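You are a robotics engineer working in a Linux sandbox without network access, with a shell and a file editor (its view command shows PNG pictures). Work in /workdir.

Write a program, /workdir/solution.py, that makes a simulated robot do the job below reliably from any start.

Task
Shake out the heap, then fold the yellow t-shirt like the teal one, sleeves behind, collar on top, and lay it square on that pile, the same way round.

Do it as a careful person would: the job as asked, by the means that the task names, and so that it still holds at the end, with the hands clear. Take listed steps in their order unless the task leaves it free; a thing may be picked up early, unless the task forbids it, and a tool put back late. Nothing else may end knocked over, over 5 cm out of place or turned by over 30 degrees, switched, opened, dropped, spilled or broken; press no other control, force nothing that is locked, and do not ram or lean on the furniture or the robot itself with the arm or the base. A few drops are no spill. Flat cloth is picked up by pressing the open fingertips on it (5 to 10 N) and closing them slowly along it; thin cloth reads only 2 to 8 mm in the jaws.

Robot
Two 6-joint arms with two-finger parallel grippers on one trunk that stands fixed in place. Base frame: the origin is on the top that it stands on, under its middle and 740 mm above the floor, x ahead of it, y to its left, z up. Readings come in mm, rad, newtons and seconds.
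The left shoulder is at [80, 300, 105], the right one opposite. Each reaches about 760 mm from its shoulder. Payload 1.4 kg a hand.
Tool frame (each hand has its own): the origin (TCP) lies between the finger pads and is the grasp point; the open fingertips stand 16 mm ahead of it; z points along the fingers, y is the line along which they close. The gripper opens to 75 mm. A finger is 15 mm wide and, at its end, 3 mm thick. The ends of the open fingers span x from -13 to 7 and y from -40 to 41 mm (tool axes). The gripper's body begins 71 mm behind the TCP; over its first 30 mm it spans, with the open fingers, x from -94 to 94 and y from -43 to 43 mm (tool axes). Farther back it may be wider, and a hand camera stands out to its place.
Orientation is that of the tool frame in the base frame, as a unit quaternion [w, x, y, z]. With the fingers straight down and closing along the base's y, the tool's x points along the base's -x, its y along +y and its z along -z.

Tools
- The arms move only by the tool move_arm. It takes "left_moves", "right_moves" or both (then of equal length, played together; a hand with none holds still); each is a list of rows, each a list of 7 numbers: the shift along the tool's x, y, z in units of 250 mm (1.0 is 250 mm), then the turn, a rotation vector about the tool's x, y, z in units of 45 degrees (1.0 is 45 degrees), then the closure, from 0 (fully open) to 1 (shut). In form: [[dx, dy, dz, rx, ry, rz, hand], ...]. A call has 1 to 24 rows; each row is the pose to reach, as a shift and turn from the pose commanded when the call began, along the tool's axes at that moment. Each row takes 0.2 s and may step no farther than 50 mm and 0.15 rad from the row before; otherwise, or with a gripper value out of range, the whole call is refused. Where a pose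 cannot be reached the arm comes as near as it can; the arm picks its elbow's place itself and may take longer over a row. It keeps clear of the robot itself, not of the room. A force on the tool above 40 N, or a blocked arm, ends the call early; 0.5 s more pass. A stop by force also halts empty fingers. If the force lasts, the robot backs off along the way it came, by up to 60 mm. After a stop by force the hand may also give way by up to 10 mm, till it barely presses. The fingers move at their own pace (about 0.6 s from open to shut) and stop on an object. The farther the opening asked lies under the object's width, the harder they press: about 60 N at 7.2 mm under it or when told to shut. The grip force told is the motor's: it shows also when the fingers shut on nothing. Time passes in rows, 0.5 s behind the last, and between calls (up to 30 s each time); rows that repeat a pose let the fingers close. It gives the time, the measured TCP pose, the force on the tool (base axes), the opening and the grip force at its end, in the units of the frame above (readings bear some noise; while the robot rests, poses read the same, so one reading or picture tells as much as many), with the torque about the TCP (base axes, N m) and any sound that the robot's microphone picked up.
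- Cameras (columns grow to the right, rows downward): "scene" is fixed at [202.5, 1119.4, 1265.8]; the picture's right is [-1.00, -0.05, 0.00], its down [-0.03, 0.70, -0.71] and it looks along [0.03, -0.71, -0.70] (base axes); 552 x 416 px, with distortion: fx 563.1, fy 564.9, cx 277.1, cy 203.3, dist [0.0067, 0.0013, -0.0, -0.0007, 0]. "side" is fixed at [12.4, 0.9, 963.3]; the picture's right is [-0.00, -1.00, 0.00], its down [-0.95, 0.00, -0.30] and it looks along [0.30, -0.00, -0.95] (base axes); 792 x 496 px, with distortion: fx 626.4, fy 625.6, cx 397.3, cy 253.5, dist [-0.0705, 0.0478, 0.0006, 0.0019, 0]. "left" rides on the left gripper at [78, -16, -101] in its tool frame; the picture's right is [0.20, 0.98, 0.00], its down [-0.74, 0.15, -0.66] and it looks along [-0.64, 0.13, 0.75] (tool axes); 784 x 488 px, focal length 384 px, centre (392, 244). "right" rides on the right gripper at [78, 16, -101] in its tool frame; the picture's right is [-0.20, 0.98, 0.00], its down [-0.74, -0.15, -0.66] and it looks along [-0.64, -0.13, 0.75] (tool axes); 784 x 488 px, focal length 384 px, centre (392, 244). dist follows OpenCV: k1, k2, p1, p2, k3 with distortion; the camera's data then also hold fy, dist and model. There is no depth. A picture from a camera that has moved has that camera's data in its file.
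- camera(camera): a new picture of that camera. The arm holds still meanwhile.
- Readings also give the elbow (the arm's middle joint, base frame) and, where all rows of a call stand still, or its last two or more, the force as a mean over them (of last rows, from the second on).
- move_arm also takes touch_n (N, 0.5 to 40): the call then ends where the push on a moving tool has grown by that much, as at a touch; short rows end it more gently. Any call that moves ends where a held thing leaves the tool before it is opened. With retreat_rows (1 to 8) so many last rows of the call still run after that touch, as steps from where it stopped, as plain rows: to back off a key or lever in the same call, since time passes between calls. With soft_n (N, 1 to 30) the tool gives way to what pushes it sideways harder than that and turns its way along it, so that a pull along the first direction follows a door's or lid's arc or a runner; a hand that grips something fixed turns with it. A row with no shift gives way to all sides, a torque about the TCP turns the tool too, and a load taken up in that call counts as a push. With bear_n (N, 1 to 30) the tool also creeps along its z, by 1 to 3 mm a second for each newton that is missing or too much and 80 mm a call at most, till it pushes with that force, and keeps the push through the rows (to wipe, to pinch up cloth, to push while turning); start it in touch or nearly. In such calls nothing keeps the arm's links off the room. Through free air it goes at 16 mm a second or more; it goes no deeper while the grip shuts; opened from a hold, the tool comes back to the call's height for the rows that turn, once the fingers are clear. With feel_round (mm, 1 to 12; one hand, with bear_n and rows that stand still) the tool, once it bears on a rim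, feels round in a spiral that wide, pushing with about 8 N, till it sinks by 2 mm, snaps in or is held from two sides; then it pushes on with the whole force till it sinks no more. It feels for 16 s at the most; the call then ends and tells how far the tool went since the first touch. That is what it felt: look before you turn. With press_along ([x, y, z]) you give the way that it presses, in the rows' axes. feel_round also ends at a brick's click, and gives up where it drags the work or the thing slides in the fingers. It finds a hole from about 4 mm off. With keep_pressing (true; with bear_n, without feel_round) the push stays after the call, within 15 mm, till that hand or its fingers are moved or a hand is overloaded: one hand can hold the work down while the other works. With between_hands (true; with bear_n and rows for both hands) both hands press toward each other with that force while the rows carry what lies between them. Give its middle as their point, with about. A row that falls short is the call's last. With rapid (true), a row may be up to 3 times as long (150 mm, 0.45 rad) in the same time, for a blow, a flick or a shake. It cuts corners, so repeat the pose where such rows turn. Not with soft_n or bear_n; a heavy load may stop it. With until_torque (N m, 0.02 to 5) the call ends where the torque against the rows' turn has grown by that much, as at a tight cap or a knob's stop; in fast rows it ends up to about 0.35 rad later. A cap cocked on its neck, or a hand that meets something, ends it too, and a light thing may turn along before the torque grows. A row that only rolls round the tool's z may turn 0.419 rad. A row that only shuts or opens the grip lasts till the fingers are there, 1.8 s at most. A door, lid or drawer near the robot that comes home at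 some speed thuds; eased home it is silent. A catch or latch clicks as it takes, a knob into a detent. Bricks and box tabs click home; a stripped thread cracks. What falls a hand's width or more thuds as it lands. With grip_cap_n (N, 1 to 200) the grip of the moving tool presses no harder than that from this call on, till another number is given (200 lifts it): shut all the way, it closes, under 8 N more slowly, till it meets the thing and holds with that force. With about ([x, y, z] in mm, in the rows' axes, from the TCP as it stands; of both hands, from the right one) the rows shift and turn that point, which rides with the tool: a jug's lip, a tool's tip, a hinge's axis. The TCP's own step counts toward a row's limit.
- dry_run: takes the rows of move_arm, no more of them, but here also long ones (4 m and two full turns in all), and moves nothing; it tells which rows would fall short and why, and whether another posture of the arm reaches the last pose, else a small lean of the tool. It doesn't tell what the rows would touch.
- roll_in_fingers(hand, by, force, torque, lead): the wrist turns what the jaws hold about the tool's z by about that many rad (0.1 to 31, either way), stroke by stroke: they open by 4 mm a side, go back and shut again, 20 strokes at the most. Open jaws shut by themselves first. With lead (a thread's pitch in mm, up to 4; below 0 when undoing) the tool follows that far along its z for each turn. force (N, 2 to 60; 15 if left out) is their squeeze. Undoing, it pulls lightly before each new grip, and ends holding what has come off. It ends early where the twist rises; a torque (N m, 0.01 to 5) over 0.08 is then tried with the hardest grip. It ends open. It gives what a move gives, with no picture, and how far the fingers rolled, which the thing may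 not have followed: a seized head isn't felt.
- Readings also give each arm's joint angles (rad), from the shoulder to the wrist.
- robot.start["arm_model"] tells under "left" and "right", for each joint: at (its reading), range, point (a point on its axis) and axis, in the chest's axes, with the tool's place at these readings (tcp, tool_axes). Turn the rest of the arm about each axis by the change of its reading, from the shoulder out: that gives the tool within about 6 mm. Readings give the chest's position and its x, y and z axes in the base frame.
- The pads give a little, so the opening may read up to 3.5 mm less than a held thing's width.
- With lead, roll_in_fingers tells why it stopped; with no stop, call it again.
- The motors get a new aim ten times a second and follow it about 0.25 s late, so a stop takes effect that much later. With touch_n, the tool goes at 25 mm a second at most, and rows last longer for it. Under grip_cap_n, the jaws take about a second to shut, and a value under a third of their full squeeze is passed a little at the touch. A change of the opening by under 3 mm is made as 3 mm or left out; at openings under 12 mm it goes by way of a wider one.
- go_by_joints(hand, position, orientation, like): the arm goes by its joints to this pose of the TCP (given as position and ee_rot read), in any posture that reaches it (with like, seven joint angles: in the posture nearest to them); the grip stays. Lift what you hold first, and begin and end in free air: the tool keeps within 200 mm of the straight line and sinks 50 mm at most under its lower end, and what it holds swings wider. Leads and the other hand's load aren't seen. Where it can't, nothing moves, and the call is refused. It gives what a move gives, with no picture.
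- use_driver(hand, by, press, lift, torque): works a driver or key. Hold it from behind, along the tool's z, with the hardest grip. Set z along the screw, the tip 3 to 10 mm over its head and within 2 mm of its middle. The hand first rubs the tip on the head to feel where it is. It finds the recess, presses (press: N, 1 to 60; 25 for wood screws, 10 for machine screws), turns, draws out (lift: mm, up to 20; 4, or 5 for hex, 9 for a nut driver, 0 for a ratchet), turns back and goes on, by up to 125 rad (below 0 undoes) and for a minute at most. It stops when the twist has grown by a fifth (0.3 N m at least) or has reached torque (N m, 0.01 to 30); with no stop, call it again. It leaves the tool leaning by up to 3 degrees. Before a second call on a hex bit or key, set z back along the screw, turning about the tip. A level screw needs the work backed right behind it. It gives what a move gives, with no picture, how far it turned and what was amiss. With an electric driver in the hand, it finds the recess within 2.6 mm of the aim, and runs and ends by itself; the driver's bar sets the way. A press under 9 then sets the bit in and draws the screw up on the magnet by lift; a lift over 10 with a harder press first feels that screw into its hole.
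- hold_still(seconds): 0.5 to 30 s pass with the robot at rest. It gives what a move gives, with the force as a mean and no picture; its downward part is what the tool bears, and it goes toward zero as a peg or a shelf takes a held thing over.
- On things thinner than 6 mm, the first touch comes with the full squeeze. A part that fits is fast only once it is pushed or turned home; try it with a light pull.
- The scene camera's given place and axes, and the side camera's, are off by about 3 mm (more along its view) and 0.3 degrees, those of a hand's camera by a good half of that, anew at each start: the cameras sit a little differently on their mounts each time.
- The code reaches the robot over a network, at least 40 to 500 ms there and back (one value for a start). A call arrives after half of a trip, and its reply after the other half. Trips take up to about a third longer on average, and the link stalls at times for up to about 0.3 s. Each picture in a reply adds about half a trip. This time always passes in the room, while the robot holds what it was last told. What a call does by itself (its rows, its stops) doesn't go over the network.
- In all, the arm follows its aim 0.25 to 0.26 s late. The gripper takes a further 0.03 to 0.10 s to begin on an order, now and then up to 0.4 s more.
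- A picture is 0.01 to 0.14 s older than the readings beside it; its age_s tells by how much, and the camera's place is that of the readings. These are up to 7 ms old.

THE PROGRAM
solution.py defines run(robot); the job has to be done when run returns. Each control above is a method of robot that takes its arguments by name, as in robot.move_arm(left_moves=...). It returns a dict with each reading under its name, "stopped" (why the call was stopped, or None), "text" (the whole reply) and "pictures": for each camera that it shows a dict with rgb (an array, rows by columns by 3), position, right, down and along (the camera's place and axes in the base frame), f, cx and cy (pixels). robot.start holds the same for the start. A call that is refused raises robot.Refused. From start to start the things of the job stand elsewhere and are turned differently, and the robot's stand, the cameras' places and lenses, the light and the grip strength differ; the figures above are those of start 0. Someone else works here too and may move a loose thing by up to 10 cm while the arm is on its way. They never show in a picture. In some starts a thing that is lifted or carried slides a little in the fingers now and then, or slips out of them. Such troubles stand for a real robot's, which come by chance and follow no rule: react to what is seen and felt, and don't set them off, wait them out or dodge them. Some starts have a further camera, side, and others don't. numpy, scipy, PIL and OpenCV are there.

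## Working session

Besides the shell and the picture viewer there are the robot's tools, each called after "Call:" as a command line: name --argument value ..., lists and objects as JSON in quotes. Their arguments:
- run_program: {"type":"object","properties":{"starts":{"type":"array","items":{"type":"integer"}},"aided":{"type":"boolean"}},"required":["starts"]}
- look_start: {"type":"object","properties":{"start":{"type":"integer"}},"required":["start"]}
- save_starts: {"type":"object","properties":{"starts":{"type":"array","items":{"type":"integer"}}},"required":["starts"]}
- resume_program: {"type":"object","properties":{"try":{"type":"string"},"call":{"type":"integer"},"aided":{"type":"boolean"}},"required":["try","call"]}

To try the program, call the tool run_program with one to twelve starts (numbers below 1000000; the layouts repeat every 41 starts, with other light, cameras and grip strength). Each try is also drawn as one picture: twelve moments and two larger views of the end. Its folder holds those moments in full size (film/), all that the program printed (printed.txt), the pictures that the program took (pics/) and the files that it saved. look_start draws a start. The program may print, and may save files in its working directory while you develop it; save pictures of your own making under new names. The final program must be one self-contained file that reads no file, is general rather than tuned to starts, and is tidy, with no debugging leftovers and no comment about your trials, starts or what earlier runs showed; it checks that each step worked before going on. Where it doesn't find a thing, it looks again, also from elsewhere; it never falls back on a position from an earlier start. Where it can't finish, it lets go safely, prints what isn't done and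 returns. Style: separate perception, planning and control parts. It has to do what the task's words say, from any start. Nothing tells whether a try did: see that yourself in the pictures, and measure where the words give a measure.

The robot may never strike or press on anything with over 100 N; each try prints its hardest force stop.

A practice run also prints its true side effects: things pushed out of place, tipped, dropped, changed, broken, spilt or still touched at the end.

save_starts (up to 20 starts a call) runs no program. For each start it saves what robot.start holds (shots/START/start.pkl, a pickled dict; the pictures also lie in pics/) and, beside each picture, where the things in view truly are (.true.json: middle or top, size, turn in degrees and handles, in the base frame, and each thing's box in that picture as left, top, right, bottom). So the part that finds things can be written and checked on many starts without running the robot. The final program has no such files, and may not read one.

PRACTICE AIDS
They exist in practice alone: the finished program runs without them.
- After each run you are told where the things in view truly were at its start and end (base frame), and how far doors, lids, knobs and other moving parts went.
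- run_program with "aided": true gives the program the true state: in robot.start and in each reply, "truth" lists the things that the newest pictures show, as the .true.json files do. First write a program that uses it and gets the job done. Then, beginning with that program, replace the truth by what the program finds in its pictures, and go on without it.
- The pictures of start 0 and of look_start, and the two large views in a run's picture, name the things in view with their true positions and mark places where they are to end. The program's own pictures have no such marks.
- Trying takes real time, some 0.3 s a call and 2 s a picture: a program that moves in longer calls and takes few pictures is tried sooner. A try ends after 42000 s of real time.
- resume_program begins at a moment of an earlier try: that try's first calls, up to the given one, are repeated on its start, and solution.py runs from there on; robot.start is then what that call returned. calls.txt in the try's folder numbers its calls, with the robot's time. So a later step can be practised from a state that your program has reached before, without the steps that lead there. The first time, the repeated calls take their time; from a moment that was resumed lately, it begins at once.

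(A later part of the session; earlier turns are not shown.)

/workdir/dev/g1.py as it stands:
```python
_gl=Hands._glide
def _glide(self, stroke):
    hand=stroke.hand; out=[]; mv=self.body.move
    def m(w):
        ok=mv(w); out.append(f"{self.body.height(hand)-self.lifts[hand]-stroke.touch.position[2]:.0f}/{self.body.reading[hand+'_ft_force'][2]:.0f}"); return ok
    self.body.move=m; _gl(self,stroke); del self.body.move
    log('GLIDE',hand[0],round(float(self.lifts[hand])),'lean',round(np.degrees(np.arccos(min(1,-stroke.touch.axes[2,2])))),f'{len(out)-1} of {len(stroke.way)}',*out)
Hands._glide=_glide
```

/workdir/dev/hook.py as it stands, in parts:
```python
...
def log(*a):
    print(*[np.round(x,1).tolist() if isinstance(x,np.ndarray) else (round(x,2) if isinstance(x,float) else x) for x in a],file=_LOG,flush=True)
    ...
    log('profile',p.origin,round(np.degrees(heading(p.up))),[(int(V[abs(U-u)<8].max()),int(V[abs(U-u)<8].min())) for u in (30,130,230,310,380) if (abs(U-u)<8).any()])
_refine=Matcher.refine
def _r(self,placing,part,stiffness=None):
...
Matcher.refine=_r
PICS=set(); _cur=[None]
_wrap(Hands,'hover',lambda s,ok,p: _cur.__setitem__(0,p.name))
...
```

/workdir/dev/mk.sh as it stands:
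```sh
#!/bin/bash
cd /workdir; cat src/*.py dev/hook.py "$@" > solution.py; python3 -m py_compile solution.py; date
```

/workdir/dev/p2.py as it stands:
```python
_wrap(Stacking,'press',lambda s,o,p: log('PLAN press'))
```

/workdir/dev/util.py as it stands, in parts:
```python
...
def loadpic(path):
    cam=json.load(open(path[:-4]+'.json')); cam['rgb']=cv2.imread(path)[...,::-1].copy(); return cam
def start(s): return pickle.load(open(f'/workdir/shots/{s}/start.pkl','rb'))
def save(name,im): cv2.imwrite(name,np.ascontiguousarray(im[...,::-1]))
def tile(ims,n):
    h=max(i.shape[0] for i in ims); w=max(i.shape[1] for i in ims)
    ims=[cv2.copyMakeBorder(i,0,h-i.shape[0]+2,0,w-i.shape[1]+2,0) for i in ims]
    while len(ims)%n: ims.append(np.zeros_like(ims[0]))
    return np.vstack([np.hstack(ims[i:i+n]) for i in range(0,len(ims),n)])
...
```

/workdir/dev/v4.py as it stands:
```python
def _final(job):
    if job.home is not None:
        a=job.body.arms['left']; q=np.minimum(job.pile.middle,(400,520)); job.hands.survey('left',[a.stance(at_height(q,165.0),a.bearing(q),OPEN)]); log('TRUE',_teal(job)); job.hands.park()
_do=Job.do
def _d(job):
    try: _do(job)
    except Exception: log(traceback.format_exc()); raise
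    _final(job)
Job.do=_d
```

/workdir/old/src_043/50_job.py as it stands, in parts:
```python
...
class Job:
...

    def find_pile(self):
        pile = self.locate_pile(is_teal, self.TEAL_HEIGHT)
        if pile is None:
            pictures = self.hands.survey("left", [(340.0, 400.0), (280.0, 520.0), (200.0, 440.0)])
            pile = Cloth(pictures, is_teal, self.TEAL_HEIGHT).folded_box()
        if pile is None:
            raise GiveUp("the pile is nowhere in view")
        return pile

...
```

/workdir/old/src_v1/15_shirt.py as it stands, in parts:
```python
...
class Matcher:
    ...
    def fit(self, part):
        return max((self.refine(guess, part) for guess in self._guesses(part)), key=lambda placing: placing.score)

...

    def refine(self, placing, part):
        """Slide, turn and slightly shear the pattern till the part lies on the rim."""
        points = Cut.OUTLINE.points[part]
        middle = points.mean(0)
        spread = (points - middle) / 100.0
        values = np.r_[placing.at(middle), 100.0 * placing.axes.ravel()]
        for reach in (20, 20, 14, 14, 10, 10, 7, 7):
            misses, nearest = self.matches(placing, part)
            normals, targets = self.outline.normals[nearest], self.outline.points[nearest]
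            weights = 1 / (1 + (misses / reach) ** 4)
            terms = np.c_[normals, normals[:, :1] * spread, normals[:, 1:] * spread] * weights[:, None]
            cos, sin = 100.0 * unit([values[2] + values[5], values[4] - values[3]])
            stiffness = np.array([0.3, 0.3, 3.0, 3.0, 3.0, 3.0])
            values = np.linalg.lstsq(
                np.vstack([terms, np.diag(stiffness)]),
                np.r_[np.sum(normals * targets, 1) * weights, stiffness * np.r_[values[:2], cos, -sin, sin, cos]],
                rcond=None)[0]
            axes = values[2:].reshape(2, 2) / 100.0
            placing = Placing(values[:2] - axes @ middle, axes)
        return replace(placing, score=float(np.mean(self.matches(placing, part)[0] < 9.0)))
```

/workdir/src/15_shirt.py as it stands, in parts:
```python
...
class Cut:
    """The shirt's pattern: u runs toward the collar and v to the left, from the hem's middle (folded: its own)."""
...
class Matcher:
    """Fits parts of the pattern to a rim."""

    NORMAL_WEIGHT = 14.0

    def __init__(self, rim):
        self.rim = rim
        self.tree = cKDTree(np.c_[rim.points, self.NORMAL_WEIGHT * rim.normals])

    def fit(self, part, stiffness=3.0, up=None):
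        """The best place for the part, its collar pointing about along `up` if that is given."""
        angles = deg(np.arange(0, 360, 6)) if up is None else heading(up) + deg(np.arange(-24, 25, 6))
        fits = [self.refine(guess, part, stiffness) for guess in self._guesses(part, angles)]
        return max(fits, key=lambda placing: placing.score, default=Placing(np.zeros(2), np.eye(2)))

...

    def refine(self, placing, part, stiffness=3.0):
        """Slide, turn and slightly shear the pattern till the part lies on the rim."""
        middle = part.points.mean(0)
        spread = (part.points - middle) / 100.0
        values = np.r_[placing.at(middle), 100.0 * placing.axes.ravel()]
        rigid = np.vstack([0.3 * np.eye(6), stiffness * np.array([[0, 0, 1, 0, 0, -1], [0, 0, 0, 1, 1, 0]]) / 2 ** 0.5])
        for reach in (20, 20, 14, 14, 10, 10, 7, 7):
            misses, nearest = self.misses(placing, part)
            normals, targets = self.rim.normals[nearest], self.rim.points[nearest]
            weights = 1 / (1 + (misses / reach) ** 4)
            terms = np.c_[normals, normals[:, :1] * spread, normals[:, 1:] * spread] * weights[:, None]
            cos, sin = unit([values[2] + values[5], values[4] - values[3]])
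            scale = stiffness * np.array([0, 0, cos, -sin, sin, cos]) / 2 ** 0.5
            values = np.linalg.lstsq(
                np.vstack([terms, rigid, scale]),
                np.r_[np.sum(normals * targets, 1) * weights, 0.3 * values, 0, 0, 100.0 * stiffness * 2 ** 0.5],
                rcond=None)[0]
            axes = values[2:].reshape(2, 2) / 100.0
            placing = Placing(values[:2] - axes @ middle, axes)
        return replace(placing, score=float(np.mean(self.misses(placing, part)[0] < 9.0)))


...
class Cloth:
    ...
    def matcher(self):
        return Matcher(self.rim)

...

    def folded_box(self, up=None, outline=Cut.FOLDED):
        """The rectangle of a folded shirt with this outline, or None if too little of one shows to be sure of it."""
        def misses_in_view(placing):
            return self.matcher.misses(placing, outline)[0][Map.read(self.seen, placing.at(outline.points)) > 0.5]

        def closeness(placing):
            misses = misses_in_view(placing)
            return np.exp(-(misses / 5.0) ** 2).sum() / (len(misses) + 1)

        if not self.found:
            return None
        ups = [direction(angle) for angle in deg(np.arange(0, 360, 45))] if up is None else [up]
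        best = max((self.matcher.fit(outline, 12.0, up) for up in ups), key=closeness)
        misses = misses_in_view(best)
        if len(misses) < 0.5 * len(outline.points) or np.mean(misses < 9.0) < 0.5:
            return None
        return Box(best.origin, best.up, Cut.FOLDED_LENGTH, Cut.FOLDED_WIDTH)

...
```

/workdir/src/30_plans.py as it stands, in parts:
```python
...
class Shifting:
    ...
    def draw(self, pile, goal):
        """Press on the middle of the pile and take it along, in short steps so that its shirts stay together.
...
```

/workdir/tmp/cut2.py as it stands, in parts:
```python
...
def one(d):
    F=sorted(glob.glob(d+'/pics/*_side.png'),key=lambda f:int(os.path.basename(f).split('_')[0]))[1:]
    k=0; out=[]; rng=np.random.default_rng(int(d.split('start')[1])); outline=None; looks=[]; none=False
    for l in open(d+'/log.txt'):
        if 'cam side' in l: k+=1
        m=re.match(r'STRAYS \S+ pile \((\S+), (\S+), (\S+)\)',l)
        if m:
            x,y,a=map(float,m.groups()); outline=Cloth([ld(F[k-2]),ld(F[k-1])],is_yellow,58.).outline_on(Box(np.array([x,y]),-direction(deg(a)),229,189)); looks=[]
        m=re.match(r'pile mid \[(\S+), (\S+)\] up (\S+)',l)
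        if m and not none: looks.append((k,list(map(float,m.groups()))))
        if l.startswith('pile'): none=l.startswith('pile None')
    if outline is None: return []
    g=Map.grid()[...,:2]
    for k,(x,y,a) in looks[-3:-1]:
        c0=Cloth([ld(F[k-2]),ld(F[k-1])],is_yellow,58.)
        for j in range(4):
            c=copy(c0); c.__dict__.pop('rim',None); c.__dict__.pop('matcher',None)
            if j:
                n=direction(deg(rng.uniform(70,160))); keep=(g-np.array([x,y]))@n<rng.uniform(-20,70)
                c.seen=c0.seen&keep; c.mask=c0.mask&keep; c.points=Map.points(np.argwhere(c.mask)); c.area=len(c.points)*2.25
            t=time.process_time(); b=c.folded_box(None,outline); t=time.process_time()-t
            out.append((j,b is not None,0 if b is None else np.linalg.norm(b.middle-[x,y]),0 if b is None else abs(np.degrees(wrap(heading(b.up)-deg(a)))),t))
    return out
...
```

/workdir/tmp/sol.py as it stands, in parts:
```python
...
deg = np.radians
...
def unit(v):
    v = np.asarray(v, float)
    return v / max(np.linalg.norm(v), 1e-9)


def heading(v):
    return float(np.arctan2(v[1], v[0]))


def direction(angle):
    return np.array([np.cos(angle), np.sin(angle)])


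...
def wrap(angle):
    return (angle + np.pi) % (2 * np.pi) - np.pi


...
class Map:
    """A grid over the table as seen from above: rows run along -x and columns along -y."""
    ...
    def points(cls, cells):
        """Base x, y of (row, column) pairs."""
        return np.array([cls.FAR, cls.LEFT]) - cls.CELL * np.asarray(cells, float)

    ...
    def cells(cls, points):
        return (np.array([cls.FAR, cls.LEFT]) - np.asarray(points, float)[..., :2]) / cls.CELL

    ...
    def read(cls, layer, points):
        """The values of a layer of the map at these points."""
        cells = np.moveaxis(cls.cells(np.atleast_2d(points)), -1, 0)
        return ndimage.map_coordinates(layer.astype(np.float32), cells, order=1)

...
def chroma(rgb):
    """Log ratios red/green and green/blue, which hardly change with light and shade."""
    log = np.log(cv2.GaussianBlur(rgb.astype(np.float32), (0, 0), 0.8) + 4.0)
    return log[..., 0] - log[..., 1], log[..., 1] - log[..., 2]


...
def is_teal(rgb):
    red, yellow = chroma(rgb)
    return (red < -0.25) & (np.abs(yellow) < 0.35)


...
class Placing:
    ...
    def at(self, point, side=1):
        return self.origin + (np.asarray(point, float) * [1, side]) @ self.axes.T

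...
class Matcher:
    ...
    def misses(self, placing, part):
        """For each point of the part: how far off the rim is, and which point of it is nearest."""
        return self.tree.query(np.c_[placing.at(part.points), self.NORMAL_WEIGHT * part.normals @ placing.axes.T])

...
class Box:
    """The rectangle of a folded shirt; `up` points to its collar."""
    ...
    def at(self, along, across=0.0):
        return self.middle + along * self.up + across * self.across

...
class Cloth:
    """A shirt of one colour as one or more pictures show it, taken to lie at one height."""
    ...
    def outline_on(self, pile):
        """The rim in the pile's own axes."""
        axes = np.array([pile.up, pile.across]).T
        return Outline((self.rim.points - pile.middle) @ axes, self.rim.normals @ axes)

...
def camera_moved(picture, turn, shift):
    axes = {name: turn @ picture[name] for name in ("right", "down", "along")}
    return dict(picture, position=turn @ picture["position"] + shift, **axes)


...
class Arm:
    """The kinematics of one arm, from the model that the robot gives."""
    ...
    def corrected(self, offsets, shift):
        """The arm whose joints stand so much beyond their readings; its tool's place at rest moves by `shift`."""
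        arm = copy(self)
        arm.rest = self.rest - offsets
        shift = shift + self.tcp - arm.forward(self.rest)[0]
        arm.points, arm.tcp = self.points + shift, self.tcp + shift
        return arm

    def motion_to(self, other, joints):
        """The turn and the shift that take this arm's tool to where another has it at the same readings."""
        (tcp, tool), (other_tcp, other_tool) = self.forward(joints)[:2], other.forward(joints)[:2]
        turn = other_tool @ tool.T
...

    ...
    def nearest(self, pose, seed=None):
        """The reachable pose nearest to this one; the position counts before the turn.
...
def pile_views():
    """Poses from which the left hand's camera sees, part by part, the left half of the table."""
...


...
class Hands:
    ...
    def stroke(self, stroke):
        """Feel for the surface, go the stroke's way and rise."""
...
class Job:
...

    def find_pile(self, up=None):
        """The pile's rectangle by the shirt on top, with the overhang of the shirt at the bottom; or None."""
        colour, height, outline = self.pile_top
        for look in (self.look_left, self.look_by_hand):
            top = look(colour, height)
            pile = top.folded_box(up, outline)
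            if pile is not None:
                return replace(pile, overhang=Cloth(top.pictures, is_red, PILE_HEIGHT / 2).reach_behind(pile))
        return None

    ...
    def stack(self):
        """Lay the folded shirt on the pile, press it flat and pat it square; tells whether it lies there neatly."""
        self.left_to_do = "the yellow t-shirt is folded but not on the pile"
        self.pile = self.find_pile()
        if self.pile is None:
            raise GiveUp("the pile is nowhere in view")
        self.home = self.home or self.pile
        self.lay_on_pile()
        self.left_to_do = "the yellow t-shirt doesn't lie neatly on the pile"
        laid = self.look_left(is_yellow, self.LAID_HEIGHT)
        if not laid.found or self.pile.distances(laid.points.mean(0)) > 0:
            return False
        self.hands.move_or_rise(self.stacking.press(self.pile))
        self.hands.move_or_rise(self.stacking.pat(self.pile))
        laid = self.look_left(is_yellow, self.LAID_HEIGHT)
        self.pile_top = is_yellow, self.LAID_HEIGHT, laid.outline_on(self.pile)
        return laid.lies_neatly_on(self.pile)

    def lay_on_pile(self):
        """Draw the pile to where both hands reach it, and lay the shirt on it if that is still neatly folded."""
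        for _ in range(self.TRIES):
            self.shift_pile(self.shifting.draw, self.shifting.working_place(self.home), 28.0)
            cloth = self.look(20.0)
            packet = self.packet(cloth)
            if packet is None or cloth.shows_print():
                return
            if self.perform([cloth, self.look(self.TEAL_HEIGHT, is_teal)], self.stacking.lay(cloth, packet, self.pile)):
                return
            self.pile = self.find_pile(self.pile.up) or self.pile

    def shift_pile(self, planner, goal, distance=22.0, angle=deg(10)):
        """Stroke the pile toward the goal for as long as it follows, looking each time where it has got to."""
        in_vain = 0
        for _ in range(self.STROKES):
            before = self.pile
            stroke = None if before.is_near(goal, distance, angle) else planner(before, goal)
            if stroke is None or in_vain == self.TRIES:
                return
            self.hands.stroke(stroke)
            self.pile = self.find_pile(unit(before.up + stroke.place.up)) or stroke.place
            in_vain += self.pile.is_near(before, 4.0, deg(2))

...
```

```bash
cd /workdir && python3 - <<'E'
def sub(path, old, new, n=1):
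    s=open(path).read(); assert s.count(old)==n,(path,old,s.count(old)); open(path,'w').write(s.replace(old,new))
sub('src/15_shirt.py','def folded_box(self, up=None, outline=Cut.FOLDED):','def folded_box(self, outline):')
sub('src/15_shirt.py','''        ups = [direction(angle) for angle in deg(np.arange(0, 360, 45))] if up is None else [up]
        best = max((self.matcher.fit(outline, 12.0, up) for up in ups), key=closeness)
''','''        best = max((self.matcher.fit(outline, 12.0, direction(deg(up))) for up in range(0, 360, 45)), key=closeness)
''')
sub('src/15_shirt.py','np.mean(misses < 9.0) < 0.5','np.mean(misses < 9.0) < 0.6')
sub('src/50_job.py','def find_pile(self, up=None):','def find_pile(self):')
sub('src/50_job.py','top.folded_box(up, outline)','top.folded_box(outline)')
sub('src/50_job.py','self.find_pile(self.pile.up)','self.find_pile()',3)
sub('src/50_job.py','self.find_pile(unit(before.up + stroke.place.up))','self.find_pile()')
E
cat src/*.py > tmp/sol.py; awk 'length>120' tmp/sol.py; python3 -m pyflakes tmp/sol.py 2>&1 | head; dev/mk.sh dev/v4.py dev/g1.py dev/p2.py && EXEC="Job.spread=lambda s:None; Job.fold=lambda s:True" python3 dev/fake.py 19 058_start123 124 | grep -v "^#" | cut -c1-150 | head -30; rm -rf old/src_069; cp -r src old/src_069
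```

```text
python3.13: No module named pyflakes
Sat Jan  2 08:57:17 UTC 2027
Not done: the yellow t-shirt doesn't lie neatly on the pile (the attempts are used up).
PILE
TRUE [('red', [218.0, 528.0], 19), ('teal', [216.0, 532.0], 22)]
fit FOLDED 0.99 [248.7, 492.9] 5
fit FOLDED 0.99 [248.7, 492.9] 5
fit FOLDED 0.43 [261.2, 515.5] 95
fit FOLDED 1.0 [241.7, 491.8] -176
fit FOLDED 1.0 [241.7, 491.8] -176
fit FOLDED 1.0 [241.7, 491.8] -176
fit FOLDED 0.43 [263.9, 472.1] -87
fit FOLDED 0.98 [248.8, 492.9] 5
pile mid [242.0, 492.0] up -176 L 229 W 189 over 0
STROKE draw from (242, 492, 4) to ('l', 408, 160, 0) goal (408, 160, 0)
feel True {'l': -13.7}
PILE
TRUE [('red', [218.0, 528.0], 19), ('teal', [216.0, 532.0], 22)]
fit FOLDED 0.99 [248.7, 492.9] 5
fit FOLDED 0.99 [248.7, 492.9] 5
fit FOLDED 0.43 [261.2, 515.5] 95
fit FOLDED 1.0 [241.7, 491.8] -176
fit FOLDED 1.0 [241.7, 491.8] -176
fit FOLDED 1.0 [241.7, 491.8] -176
fit FOLDED 0.43 [263.9, 472.1] -87
fit FOLDED 0.98 [248.8, 492.9] 5
pile mid [242.0, 492.0] up -176 L 229 W 189 over 0
STROKE draw from (242, 492, 4) to ('l', 408, 160, 0) goal (408, 160, 0)
feel True {'l': -13.7}
PILE
TRUE [('red', [218.0, 528.0], 19), ('teal', [216.0, 532.0], 22)]
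fit FOLDED 0.99 [248.7, 492.9] 5
```

```bash
cd /workdir && cat > tmp/cut3.py <<'E'
import sys,os,re; sys.path[:0]=['/workdir/tmp','/workdir/dev']
from sol import *
from util import loadpic
import glob,pickle
from multiprocessing import Pool
st=pickle.load(open('/workdir/shots/0/start.pkl','rb')); chest=np.array(st['chest position'])
def ld(f):
    p=loadpic(f)
    for k in ('position','right','down','along'): p[k]=np.array(p[k],float)
    return p
def margin(c,outline,a):
    inv=lambda p: Map.read(c.seen,p.at(outline.points))>0.5
    def clo(p):
        m=c.matcher.misses(p,outline)[0][inv(p)]; return np.exp(-(m/5.0)**2).sum()/(len(m)+1)
    fits=[c.matcher.fit(outline,12.0,direction(deg(u))) for u in range(0,360,45)]
    good=[f for f in fits if abs(wrap(heading(f.up)-deg(a)))<0.4]; bad=[f for f in fits if abs(wrap(heading(f.up)-deg(a)))>=0.4 and inv(f).mean()>0.5]
    g=max(good,key=clo)
    return inv(g).mean(),clo(g),max([clo(f) for f in bad],default=0)
def one(d):
    num=lambda f:int(os.path.basename(f).split('_')[0])
    F=sorted(glob.glob(d+'/pics/*_side.png'),key=num)[1:]; H=sorted(glob.glob(d+'/pics/*_left.png'),key=num)[1:]
    T=open(d+'/log.txt').read(); m=re.search(r'CAL \S+ (\[.*?\]) at',T); c=eval(m[1])
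    model=Arm(st['arm_model']['left'],chest); arm=model.corrected(np.radians(c[:6]),np.array(c[6:]))
    k=h=0; out=[]; outline=Cut.FOLDED; col,z=is_teal,36.; none=False
    for l in T.split('\n'):
        if 'cam side' in l: k+=1
        if 'cam left' in l: h+=1
        if l.startswith('PLAN take'): outline=Cut.FOLDED; col,z=is_teal,36.
        m=re.match(r'STRAYS \S+ pile \((\S+), (\S+), (\S+)\)',l)
        if m:
            x,y,a=map(float,m.groups()); col,z=is_yellow,58.; outline=Cloth([ld(F[k-2]),ld(F[k-1])],is_yellow,58.).outline_on(Box(np.array([x,y]),-direction(deg(a)),229,189))
        m=re.match(r'pile mid \[(\S+), (\S+)\] up (\S+)',l)
        if m and '431' not in d:
            if none and '068' in d:
                P=[camera_moved(ld(f),*model.motion_to(arm,arm.nearest(p)[0])) for f,p in zip(H[h-4:h],pile_views())]
            else: P=[ld(F[k-2]),ld(F[k-1])]
            c=Cloth(P,col,z)
            if c.found and (not none or '068' in d): out.append((none,z>40,*margin(c,outline,float(m[3]))))
        if l.startswith('pile'): none=l.startswith('pile None')
    return out
with Pool(8) as P: R=np.array(sum(P.map(one,sorted(glob.glob('/workdir/runs/06[4568]*'))),[]))
R=R[R[:,2]>0.5]
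for hand in (0,1):
    for y in (0,1):
        r=R[(R[:,0]==hand)&(R[:,1]==y)]
        print('hand' if hand else 'side','yellow' if y else 'teal',len(r),'good',np.percentile(r[:,3],[0,5,50]).round(2),'margin',np.percentile(r[:,3]-r[:,4],[0,2,10,50]).round(2))
E
python3 tmp/cut3.py
```

```text
side teal 104 good [0.69 0.81 0.87] margin [0.13 0.17 0.21 0.31]
side yellow 231 good [0.6  0.69 0.81] margin [0.17 0.18 0.26 0.4 ]
hand teal 13 good [0.6  0.62 0.68] margin [0.09 0.09 0.14 0.22]
hand yellow 6 good [0.54 0.56 0.66] margin [0.22 0.22 0.23 0.27]
```

```bash
cd /workdir && cat > tmp/cut4.py <<'E'
exec(open('/workdir/tmp/cut3.py').read().split('def one')[0])
from util import tile,save
ims=[]
for d in ('068_start829','068_start444','068_start443'):
    d='/workdir/runs/'+d; num=lambda f:int(os.path.basename(f).split('_')[0])
    H=sorted(glob.glob(d+'/pics/*_left.png'),key=num)[5:9]
    T=open(d+'/log.txt').read(); c=eval(re.search(r'CAL \S+ (\[.*?\]) at',T)[1])
    model=Arm(st['arm_model']['left'],chest); arm=model.corrected(np.radians(c[:6]),np.array(c[6:]))
    P=[camera_moved(ld(f),*model.motion_to(arm,arm.nearest(p)[0])) for f,p in zip(H,pile_views())]
    c=Cloth(P,is_teal,36.); b=c.folded_box(Cut.FOLDED); r0,c0=(Map.cells(b.middle)-105).astype(int); c0=max(c0,0)
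    print(margin(c,Cut.FOLDED,np.degrees(heading(b.up))),[np.round(margin(Cloth([p],is_teal,36.),Cut.FOLDED,np.degrees(heading(b.up))),2) for p in P if Cloth([p],is_teal,36.).area>20000])
    for p in P:
        rgb,seen=Map.draw(p,36.); rgb=rgb*seen[...,None].astype(np.uint8)
        for q in Map.cells(b.middle+Cut.FOLDED.points@np.array([b.up,b.across])).astype(int): rgb[q[0],q[1]]=(255,0,255)
        ims.append(cv2.resize(rgb[r0:r0+210,c0:c0+210],None,fx=1.45,fy=1.45))
    ims.append(cv2.resize(np.dstack([c.mask*255]*3).astype(np.uint8)[r0:r0+210,c0:c0+210],None,fx=1.45,fy=1.45))
save('/workdir/tmp/a.png',tile(ims,5))
E
python3 tmp/cut4.py
```

```text
(np.float64(1.0), np.float64(0.7370173538214988), np.float64(0.5009391292360825)) [array([1.  , 0.58, 0.41]), array([1.  , 0.73, 0.47]), array([1.  , 0.77, 0.47])]
(np.float64(1.0), np.float64(0.6763810719041514), np.float64(0.425071082345938)) [array([0.95, 0.49, 0.36]), array([1.  , 0.63, 0.43])]
(np.float64(1.0), np.float64(0.7470609904330261), np.float64(0.5361104607876472)) [array([1.  , 0.72, 0.46])]
```

View /workdir/tmp/a.png

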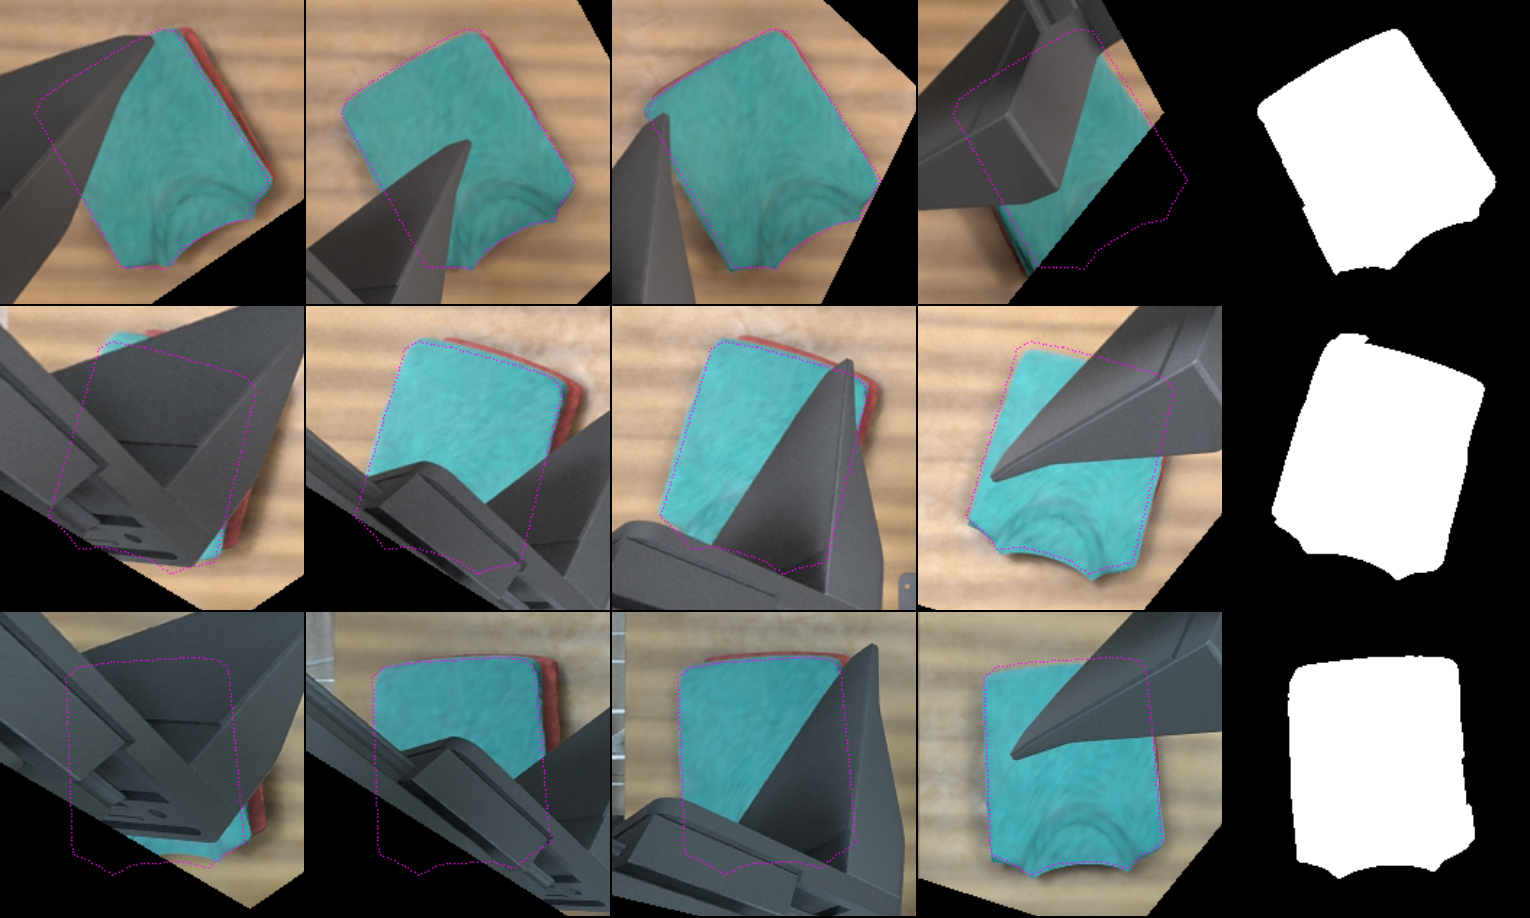

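```bash
cd /workdir && cat > tmp/cut5.py <<'E'
exec(open('/workdir/tmp/cut3.py').read().split('def margin')[0])
def margins(c,a):
    out=[]; o=Cut.FOLDED
    for stiff in (12.,5.,2.):
        fits=[c.matcher.fit(o,stiff,direction(deg(u))) for u in range(0,360,45)]
        for w in (5.,7.):
            clo=lambda p: np.mean(np.exp(-(c.matcher.misses(p,o)[0]/w)**2))
            good=[clo(f) for f in fits if abs(wrap(heading(f.up)-a))<0.4]; bad=[clo(f) for f in fits if abs(wrap(heading(f.up)-a))>=0.4]
            out.append(max(good,default=0)-max(bad,default=0))
    return out
def one(job):
    d,seed=job; rng=np.random.default_rng(seed)
    d='/workdir/runs/'+d; num=lambda f:int(os.path.basename(f).split('_')[0])
    H=sorted(glob.glob(d+'/pics/*_left.png'),key=num)[5:9]
    T=open(d+'/log.txt').read(); c=eval(re.search(r'CAL \S+ (\[.*?\]) at',T)[1])
    model=Arm(st['arm_model']['left'],chest); arm=model.corrected(np.radians(c[:6]),np.array(c[6:]))
    def views(arm): return [camera_moved(ld(f),*model.motion_to(arm,arm.nearest(p)[0])) for f,p in zip(H,pile_views())]
    a=heading(Cloth(views(arm),is_teal,36.).folded_box(Cut.FOLDED).up)
    arm2=model.corrected(np.radians(c[:6]+rng.normal(0,0.4,6)),np.array(c[6:])+rng.normal(0,1.5,3))
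    return margins(Cloth(views(arm2),is_teal,36.),a)
with Pool(8) as P: R=np.array(P.map(one,[(d,s) for d in ('068_start829','068_start444','068_start443') for s in range(24)]))
print(np.percentile(R,[0,3,10,50],axis=0).round(2))
W=[]
for f in glob.glob('/workdir/runs/0[3-6]*/pics/000_left.png')+glob.glob('/workdir/shots/*/pics/000_left.png'):
    rgb=cv2.imread(f)[...,::-1]; r,y=chroma(rgb); dark=(rgb.max(-1)<110)&(np.arange(488)[:,None]>380)
    if dark.sum()>3000: W.append((round(float(np.median(r[dark])),2),round(float(is_teal(rgb)[dark].mean()),3),f.split('/')[3]))
W=sorted(set(W)); print(len(W),W[:8])
E
python3 tmp/cut5.py
```

```text
[[0.01 0.05 0.15 0.16 0.19 0.16]
 [0.06 0.11 0.19 0.16 0.21 0.17]
 [0.14 0.14 0.22 0.18 0.22 0.19]
 [0.22 0.19 0.27 0.22 0.27 0.21]]
333 [(-0.11, 0.003, '068_start443'), (-0.1, 0.002, '060_start180'), (-0.1, 0.002, '061_start180'), (-0.1, 0.002, '062_start180'), (-0.1, 0.002, '063_start180'), (-0.09, 0.0, '060_start189'), (-0.09, 0.0, '061_start189'), (-0.09, 0.0, '062_start189')]
```

```bash
cd /workdir && sed -i 's/self.matcher.fit(outline, 12.0, direction(deg(up)))/self.matcher.fit(outline, 4.0, direction(deg(up)))/' src/15_shirt.py && cat src/*.py > tmp/sol.py && sed -i 's/fit(outline,12.0,/fit(outline,4.0,/' tmp/cut1.py tmp/cut3.py && sed -i 's/c.folded_box(None,outline)/c.folded_box(outline)/' tmp/cut2.py && python3 tmp/cut1.py && python3 tmp/cut2.py && python3 tmp/cut3.py
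```

```text
real views: in view [0.31 0.32 0.51 0.67 0.77 1.   1.  ] 93
0 0.35 62 wrong 7 err [2. 4. 6.] [0. 1. 2.] ratio good [0.93 0.93 0.98] bad [1.   1.   1.   1.   1.04 1.05]
0.35 0.4 72 wrong 1 err [3. 6. 7.] [1. 1. 2.] ratio good [0.99 0.99 1.  ] bad [1.01]
0.4 0.45 60 wrong 0 err [2. 6. 8.] [1. 2. 2.] ratio good [0.99 1.   1.  ] bad []
0.45 0.5 89 wrong 0 err [4. 5. 6.] [1. 1. 1.] ratio good [0.96 0.99 1.  ] bad []
0.5 0.55 70 wrong 0 err [3. 6. 8.] [1. 2. 2.] ratio good [0.98 0.99 1.  ] bad []
0.55 0.6 80 wrong 0 err [3. 6. 8.] [1. 1. 2.] ratio good [0.96 0.99 1.  ] bad []
0.6 0.7 108 wrong 0 err [3. 5. 8.] [1. 1. 2.] ratio good [0.98 0.98 1.  ] bad []
0.7 0.85 45 wrong 0 err [3. 6. 8.] [1. 2. 2.] ratio good [0.95 0.97 0.99] bad []
0.85 1.1 63 wrong 0 err [4. 5. 6.] [1. 2. 2.] ratio good [0.85 0.99 1.  ] bad []
360 0.8194444444444444 wrong 0 [[0.7 0.5 0.1]
 [3.  1.7 0.1]
 [4.3 2.7 0.1]
 [5.2 3.2 0.1]]
[]
side teal 104 good [0.71 0.81 0.88] margin [0.11 0.18 0.22 0.32]
side yellow 231 good [0.68 0.73 0.82] margin [0.21 0.22 0.28 0.41]
hand teal 13 good [0.75 0.75 0.79] margin [0.24 0.24 0.26 0.28]
hand yellow 6 good [0.71 0.71 0.72] margin [0.28 0.28 0.28 0.32]
```

```bash
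cd /workdir && python3 - <<'E'
def sub(path, old, new, n=1):
    s=open(path).read(); assert s.count(old)==n,(path,old,s.count(old)); open(path,'w').write(s.replace(old,new))
sub('src/15_shirt.py','self.matcher.fit(outline, 4.0, direction(deg(up)))','self.matcher.fit(outline, direction(deg(up)))')
sub('src/15_shirt.py','    NORMAL_WEIGHT = 14.0\n','    NORMAL_WEIGHT, STIFFNESS = 14.0, 3.0\n')
sub('src/15_shirt.py','def fit(self, part, stiffness=3.0, up=None):','def fit(self, part, up=None):')
sub('src/15_shirt.py','self.refine(guess, part, stiffness)','self.refine(guess, part)')
sub('src/15_shirt.py','def refine(self, placing, part, stiffness=3.0):','def refine(self, placing, part):')
sub('src/15_shirt.py','        middle = part.points.mean(0)\n        spread','        middle, stiffness = part.points.mean(0), self.STIFFNESS\n        spread')
s=open('dev/hook.py').read()
a=s.index('_refine=Matcher.refine'); b=s.index('PICS=set()'); open('dev/hook.py','w').write(s[:a]+s[b:])
E
grep -n "refine\|\.fit(" src/*.py; cat src/*.py > tmp/sol.py; sed -i 's/fit(outline,4.0,/fit(outline,/' tmp/cut1.py tmp/cut3.py; python3 tmp/cut1.py | tail -7 && python3 tmp/cut2.py && python3 tmp/cut3.py; dev/mk.sh dev/v4.py dev/g1.py dev/p2.py && EXEC="Job.ATTEMPTS=1; Box.measures=lambda *a: True; Job.stack=lambda s: False" python3 dev/fake.py 20 065_start153 75 | grep -v "^#" | cut -c1-150 | head -12; rm -rf old/src_069; cp -r src old/src_069
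```

```text
src/15_shirt.py:90:        fits = [self.refine(guess, part) for guess in self._guesses(part, angles)]
src/15_shirt.py:115:    def refine(self, placing, part):
src/15_shirt.py:287:        best = max((self.matcher.fit(outline, direction(deg(up))) for up in range(0, 360, 45)), key=closeness)
src/17_calibration.py:29:        errors = max((self._refined(guess, self.COARSE) for guess in guesses), key=lambda fit: fit[1])[0]
src/17_calibration.py:30:        errors, likeness = self._refined(errors, self.FINE)
src/17_calibration.py:52:    def _refined(self, errors, step):
src/50_job.py:122:            placing = cloth.matcher.fit(Cut.BODY)
src/50_job.py:141:        hem, top = cloth.matcher.fit(Cut.HEM), cloth.matcher.fit(Cut.TOP)
src/50_job.py:169:        placing = cloth.matcher.fit(Cut.BODY)
src/50_job.py:173:        placing = cloth.matcher.fit(Cut.RIGHT_SIDE, up=AHEAD)
0.4 0.45 60 wrong 0 err [2. 6. 8.] [1. 2. 2.] ratio good [0.99 1.   1.  ] bad []
0.45 0.5 89 wrong 0 err [4. 5. 6.] [1. 1. 1.] ratio good [0.96 0.99 1.  ] bad []
0.5 0.55 69 wrong 0 err [3. 6. 8.] [1. 2. 2.] ratio good [0.99 0.99 1.  ] bad []
0.55 0.6 79 wrong 0 err [3. 6. 8.] [1. 1. 2.] ratio good [0.96 0.99 1.  ] bad []
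0.6 0.7 110 wrong 0 err [3. 5. 8.] [1. 2. 2.] ratio good [0.98 0.98 1.  ] bad []
0.7 0.85 45 wrong 0 err [3. 6. 8.] [1. 2. 2.] ratio good [0.95 0.97 0.99] bad []
0.85 1.1 63 wrong 0 err [4. 5. 6.] [1. 2. 2.] ratio good [0.85 0.99 1.  ] bad []
360 0.8222222222222222 wrong 0 [[0.8 0.6 0.1]
 [3.  1.8 0.1]
 [4.2 2.7 0.1]
 [5.1 3.2 0.1]]
[]
side teal 104 good [0.72 0.81 0.88] margin [0.11 0.18 0.23 0.32]
side yellow 231 good [0.69 0.73 0.82] margin [0.15 0.22 0.28 0.4 ]
hand teal 13 good [0.76 0.76 0.79] margin [0.23 0.24 0.27 0.28]
hand yellow 6 good [0.71 0.71 0.72] margin [0.27 0.27 0.27 0.32]
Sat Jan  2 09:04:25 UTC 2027
Not done: the yellow t-shirt is not folded (the attempts are used up).
LOOK
fit BODY 0.84 [134.4, -1.5] -1
LOOK
fit BODY 0.84 [134.4, -1.5] -1
PLAN corner True {'right': ([164.0, 150.0], -1, 5)}
feel True {'r': -20.2}
pinch True [4]
follow True [4]
PLAN sleeve True {'left': ([487.0, 174.0], -36, 8)}
feel True {'l': -19.7}
pinch True [4]
```

Call:
run_program --starts '[431,829,452,455,458,461,464,467,470,473,476,479]' --aided true

```text
start 431: the program ran to its end; ended at 611 s after 287 calls; force stops 0; side effects: none; picture: runs/069_start431/film.png
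truly, at the start (base frame, mm): yellow t-shirt middle [327.0, -239.0, 32.0], its own corners (two of the hem, then the upper outer ends) [[406.0, -235.0, 1.0], [334.0, -244.0, 1.0], [278.0, -141.0, 1.0], [382.0, -316.0, 1.0]], the middle of its top edge [243.0, -217.0, 5.0], 21% lying open; folded teal t-shirt middle [287.0, 423.0, 31.0], turned 71.0 degrees; folded red t-shirt middle [289.0, 417.0, 10.0], turned 69.0 degrees
truly, at the end (base frame, mm): yellow t-shirt middle [301.0, 405.0, 54.0], its own corners (two of the hem, then the upper outer ends) [[191.0, 355.0, 44.0], [233.0, 505.0, 49.0], [257.0, 412.0, 59.0], [253.0, 423.0, 49.0]], the middle of its top edge [185.0, 434.0, 43.0], 29% lying open; folded red t-shirt middle [294.0, 405.0, 10.0], turned 72.0 degrees
The yellow t-shirt lies folded on the pile.

start 829: the program ran to its end; ended at 600 s after 270 calls; force stops 0; side effects: none; picture: runs/069_start829/film.png
truly, at the start (base frame, mm): yellow t-shirt middle [333.0, -221.0, 32.0], its own corners (two of the hem, then the upper outer ends) [[254.0, -225.0, 1.0], [326.0, -216.0, 1.0], [382.0, -319.0, 1.0], [278.0, -144.0, 1.0]], the middle of its top edge [417.0, -243.0, 5.0], 20% lying open; folded teal t-shirt middle [284.0, 352.0, 31.0], turned 119.0 degrees; folded red t-shirt middle [288.0, 353.0, 10.0], turned 117.0 degrees
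truly, at the end (base frame, mm): yellow t-shirt middle [305.0, 364.0, 52.0], its own corners (two of the hem, then the upper outer ends) [[271.0, 250.0, 37.0], [203.0, 376.0, 46.0], [289.0, 362.0, 54.0], [260.0, 340.0, 58.0]], the middle of its top edge [203.0, 296.0, 43.0], 30% lying open; folded teal t-shirt middle [287.0, 371.0, 31.0], turned 115.0 degrees; folded red t-shirt middle [296.0, 360.0, 10.0], turned 114.0 degrees; linen press plug middle [-172.0, 500.0, 220.0], turned -90.0 degrees; iron cord middle [-226.0, 550.0, 176.0]
The yellow t-shirt lies folded on the pile.

start 452: the program ran to its end; ended at 543 s after 237 calls; force stops 0; side effects: none; picture: runs/069_start452/film.png
truly, at the start (base frame, mm): yellow t-shirt middle [333.0, -221.0, 32.0], its own corners (two of the hem, then the upper outer ends) [[254.0, -225.0, 1.0], [326.0, -216.0, 1.0], [382.0, -319.0, 1.0], [278.0, -144.0, 1.0]], the middle of its top edge [417.0, -243.0, 5.0], 20% lying open; folded teal t-shirt middle [330.0, 400.0, 31.0], turned 66.0 degrees; folded red t-shirt middle [332.0, 391.0, 10.0], turned 64.0 degrees
truly, at the end (base frame, mm): yellow t-shirt middle [344.0, 393.0, 52.0], its own corners (two of the hem, then the upper outer ends) [[219.0, 318.0, 18.0], [272.0, 470.0, 50.0], [297.0, 411.0, 52.0], [317.0, 425.0, 58.0]], the middle of its top edge [237.0, 430.0, 43.0], 29% lying open; folded teal t-shirt middle [336.0, 400.0, 31.0], turned 71.0 degrees; folded red t-shirt middle [333.0, 398.0, 10.0], turned 69.0 degrees
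The yellow t-shirt lies folded on the pile.

start 455: the program ran to its end; ended at 573 s after 234 calls; force stops 0; side effects: none; picture: runs/069_start455/film.png
truly, at the start (base frame, mm): yellow t-shirt middle [327.0, -239.0, 32.0], its own corners (two of the hem, then the upper outer ends) [[406.0, -235.0, 1.0], [334.0, -244.0, 1.0], [278.0, -141.0, 1.0], [382.0, -316.0, 1.0]], the middle of its top edge [243.0, -217.0, 5.0], 21% lying open; folded teal t-shirt middle [299.0, 368.0, 31.0], turned 82.0 degrees; folded red t-shirt middle [301.0, 370.0, 10.0], turned 79.0 degrees
truly, at the end (base frame, mm): yellow t-shirt middle [315.0, 368.0, 53.0], its own corners (two of the hem, then the upper outer ends) [[224.0, 298.0, 44.0], [228.0, 442.0, 46.0], [284.0, 372.0, 60.0], [266.0, 372.0, 62.0]], the middle of its top edge [194.0, 384.0, 43.0], 29% lying open; folded teal t-shirt middle [300.0, 369.0, 31.0], turned 87.0 degrees; folded red t-shirt middle [301.0, 366.0, 10.0], turned 84.0 degrees
The yellow t-shirt lies folded on the pile.

start 458: the program ran to its end; ended at 488 s after 233 calls; force stops 0; side effects: none; picture: runs/069_start458/film.png
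truly, at the start (base frame, mm): yellow t-shirt middle [333.0, -221.0, 32.0], its own corners (two of the hem, then the upper outer ends) [[254.0, -225.0, 1.0], [326.0, -216.0, 1.0], [382.0, -319.0, 1.0], [278.0, -144.0, 1.0]], the middle of its top edge [417.0, -243.0, 5.0], 20% lying open; folded teal t-shirt middle [287.0, 424.0, 31.0], turned 112.0 degrees; folded red t-shirt middle [290.0, 421.0, 10.0], turned 109.0 degrees
truly, at the end (base frame, mm): yellow t-shirt middle [311.0, 414.0, 54.0], its own corners (two of the hem, then the upper outer ends) [[247.0, 322.0, 46.0], [204.0, 432.0, 46.0], [256.0, 433.0, 52.0], [271.0, 386.0, 61.0]], the middle of its top edge [210.0, 361.0, 43.0], 28% lying open; folded teal t-shirt middle [297.0, 410.0, 31.0], turned 113.0 degrees; folded red t-shirt middle [300.0, 405.0, 10.0], turned 112.0 degrees; linen press plug middle [-172.0, 500.0, 220.0], turned -90.0 degrees; iron plug middle [-172.0, 500.0, 340.0], turned -90.0 degrees; iron cord middle [-226.0, 550.0, 176.0]
The yellow t-shirt lies folded on the pile.

start 461: the program ran to its end; ended at 559 s after 249 calls; force stops 0; side effects: none; picture: runs/069_start461/film.png
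truly, at the start (base frame, mm): yellow t-shirt middle [333.0, -221.0, 32.0], its own corners (two of the hem, then the upper outer ends) [[254.0, -225.0, 1.0], [326.0, -216.0, 1.0], [382.0, -319.0, 1.0], [278.0, -144.0, 1.0]], the middle of its top edge [417.0, -243.0, 5.0], 20% lying open; folded teal t-shirt middle [326.0, 460.0, 31.0], turned 117.0 degrees; folded red t-shirt middle [329.0, 461.0, 10.0], turned 114.0 degrees
truly, at the end (base frame, mm): yellow t-shirt middle [336.0, 461.0, 54.0], its own corners (two of the hem, then the upper outer ends) [[285.0, 368.0, 46.0], [225.0, 479.0, 48.0], [336.0, 424.0, 61.0], [303.0, 453.0, 56.0]], the middle of its top edge [233.0, 391.0, 43.0], 30% lying open; folded teal t-shirt middle [328.0, 456.0, 31.0], turned 122.0 degrees; folded red t-shirt middle [330.0, 458.0, 10.0], turned 119.0 degrees
The yellow t-shirt lies folded on the pile.

start 464: the program ran to its end; ended at 529 s after 234 calls; force stops 0; side effects: none; picture: runs/069_start464/film.png
truly, at the start (base frame, mm): yellow t-shirt middle [327.0, -239.0, 32.0], its own corners (two of the hem, then the upper outer ends) [[406.0, -235.0, 1.0], [334.0, -244.0, 1.0], [278.0, -141.0, 1.0], [382.0, -316.0, 1.0]], the middle of its top edge [243.0, -217.0, 5.0], 21% lying open; folded teal t-shirt middle [322.0, 374.0, 31.0], turned 121.0 degrees; folded red t-shirt middle [326.0, 376.0, 10.0], turned 119.0 degrees
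truly, at the end (base frame, mm): yellow t-shirt middle [338.0, 369.0, 54.0], its own corners (two of the hem, then the upper outer ends) [[296.0, 263.0, 46.0], [228.0, 376.0, 47.0], [302.0, 337.0, 65.0], [291.0, 339.0, 54.0]], the middle of its top edge [239.0, 298.0, 43.0], 29% lying open; folded teal t-shirt middle [327.0, 366.0, 31.0], turned 124.0 degrees; folded red t-shirt middle [330.0, 369.0, 10.0], turned 119.0 degrees
The yellow t-shirt lies folded on the pile.

start 467: the program ran to its end; ended at 478 s after 215 calls; force stops 0; side effects: none; picture: runs/069_start467/film.png
truly, at the start (base frame, mm): yellow t-shirt middle [327.0, -239.0, 32.0], its own corners (two of the hem, then the upper outer ends) [[406.0, -235.0, 1.0], [334.0, -244.0, 1.0], [278.0, -141.0, 1.0], [382.0, -316.0, 1.0]], the middle of its top edge [243.0, -217.0, 5.0], 21% lying open; folded teal t-shirt middle [340.0, 322.0, 31.0], turned 70.0 degrees; folded red t-shirt middle [341.0, 315.0, 10.0], turned 67.0 degrees
truly, at the end (base frame, mm): yellow t-shirt middle [368.0, 312.0, 55.0], its own corners (two of the hem, then the upper outer ends) [[271.0, 265.0, 47.0], [315.0, 376.0, 49.0], [326.0, 350.0, 54.0], [313.0, 331.0, 60.0]], the middle of its top edge [251.0, 350.0, 43.0], 28% lying open; folded teal t-shirt middle [353.0, 317.0, 31.0], turned 78.0 degrees; folded red t-shirt middle [351.0, 314.0, 10.0], turned 75.0 degrees
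The yellow t-shirt lies folded on the pile.

start 470: the program ran to its end; ended at 636 s after 282 calls; force stops 0; side effects: none; picture: runs/069_start470/film.png
truly, at the start (base frame, mm): yellow t-shirt middle [333.0, -121.0, 32.0], its own corners (two of the hem, then the upper outer ends) [[254.0, -125.0, 1.0], [326.0, -116.0, 1.0], [382.0, -219.0, 1.0], [278.0, -44.0, 1.0]], the middle of its top edge [417.0, -143.0, 5.0], 20% lying open; folded red t-shirt middle [218.0, 528.0, 10.0], turned 109.0 degrees; folded teal t-shirt middle [216.0, 532.0, 31.0], turned 112.0 degrees
truly, at the end (base frame, mm): yellow t-shirt middle [242.0, 547.0, 54.0], its own corners (two of the hem, then the upper outer ends) [[183.0, 460.0, 46.0], [126.0, 556.0, 46.0], [211.0, 523.0, 60.0], [189.0, 524.0, 59.0]], the middle of its top edge [139.0, 487.0, 43.0], 27% lying open; folded teal t-shirt middle [222.0, 540.0, 31.0], turned 117.0 degrees; folded red t-shirt middle [226.0, 541.0, 10.0], turned 118.0 degrees; linen press plug middle [-172.0, 600.0, 220.0], turned -90.0 degrees; iron cord middle [-226.0, 650.0, 176.0]; linen press cord middle [-246.0, 508.0, 134.0]
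The yellow t-shirt lies folded on the pile.

start 473: the program ran to its end; ended at 497 s after 230 calls; force stops 0; side effects: none; picture: runs/069_start473/film.png
truly, at the start (base frame, mm): yellow t-shirt middle [327.0, -239.0, 32.0], its own corners (two of the hem, then the upper outer ends) [[406.0, -235.0, 1.0], [334.0, -244.0, 1.0], [278.0, -141.0, 1.0], [382.0, -316.0, 1.0]], the middle of its top edge [243.0, -217.0, 5.0], 21% lying open; folded teal t-shirt middle [337.0, 322.0, 31.0], turned 117.0 degrees; folded red t-shirt middle [340.0, 322.0, 10.0], turned 114.0 degrees
truly, at the end (base frame, mm): yellow t-shirt middle [345.0, 320.0, 55.0], its own corners (two of the hem, then the upper outer ends) [[279.0, 261.0, 45.0], [244.0, 355.0, 46.0], [323.0, 309.0, 63.0], [299.0, 315.0, 54.0]], the middle of its top edge [226.0, 308.0, 43.0], 28% lying open; folded teal t-shirt middle [338.0, 316.0, 31.0], turned 103.0 degrees; folded red t-shirt middle [338.0, 305.0, 10.0], turned 99.0 degrees
The yellow t-shirt lies folded on the pile.

start 476: the program ran to its end; ended at 551 s after 232 calls; force stops 0; side effects: none; picture: runs/069_start476/film.png
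truly, at the start (base frame, mm): yellow t-shirt middle [333.0, -221.0, 32.0], its own corners (two of the hem, then the upper outer ends) [[254.0, -225.0, 1.0], [326.0, -216.0, 1.0], [382.0, -319.0, 1.0], [278.0, -144.0, 1.0]], the middle of its top edge [417.0, -243.0, 5.0], 20% lying open; folded teal t-shirt middle [260.0, 313.0, 31.0], turned 97.0 degrees; folded red t-shirt middle [260.0, 306.0, 10.0], turned 94.0 degrees
truly, at the end (base frame, mm): yellow t-shirt middle [281.0, 329.0, 54.0], its own corners (two of the hem, then the upper outer ends) [[195.0, 254.0, 46.0], [197.0, 379.0, 52.0], [222.0, 366.0, 53.0], [230.0, 326.0, 55.0]], the middle of its top edge [162.0, 313.0, 43.0], 28% lying open; folded teal t-shirt middle [267.0, 328.0, 31.0], turned 98.0 degrees; folded red t-shirt middle [268.0, 312.0, 10.0], turned 98.0 degrees; linen press plug middle [-172.0, 500.0, 220.0], turned -90.0 degrees; iron cord middle [-226.0, 550.0, 176.0]
The yellow t-shirt lies folded on the pile.

start 479: the program ran to its end; ended at 576 s after 268 calls; force stops 0; side effects: none; picture: runs/069_start479/film.png
truly, at the start (base frame, mm): yellow t-shirt middle [327.0, -239.0, 32.0], its own corners (two of the hem, then the upper outer ends) [[406.0, -235.0, 1.0], [334.0, -244.0, 1.0], [278.0, -141.0, 1.0], [382.0, -316.0, 1.0]], the middle of its top edge [243.0, -217.0, 5.0], 21% lying open; folded teal t-shirt middle [349.0, 468.0, 31.0], turned 105.0 degrees; folded red t-shirt middle [350.0, 459.0, 10.0], turned 102.0 degrees
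truly, at the end (base frame, mm): yellow t-shirt middle [367.0, 481.0, 54.0], its own corners (two of the hem, then the upper outer ends) [[313.0, 395.0, 45.0], [277.0, 509.0, 47.0], [307.0, 497.0, 49.0], [324.0, 469.0, 47.0]], the middle of its top edge [255.0, 419.0, 43.0], 30% lying open; folded teal t-shirt middle [354.0, 477.0, 31.0], turned 115.0 degrees; folded red t-shirt middle [357.0, 470.0, 10.0], turned 111.0 degrees; linen press plug middle [-172.0, 500.0, 220.0], turned -90.0 degrees; iron cord middle [-226.0, 550.0, 176.0]
The yellow t-shirt lies folded on the pile.
```

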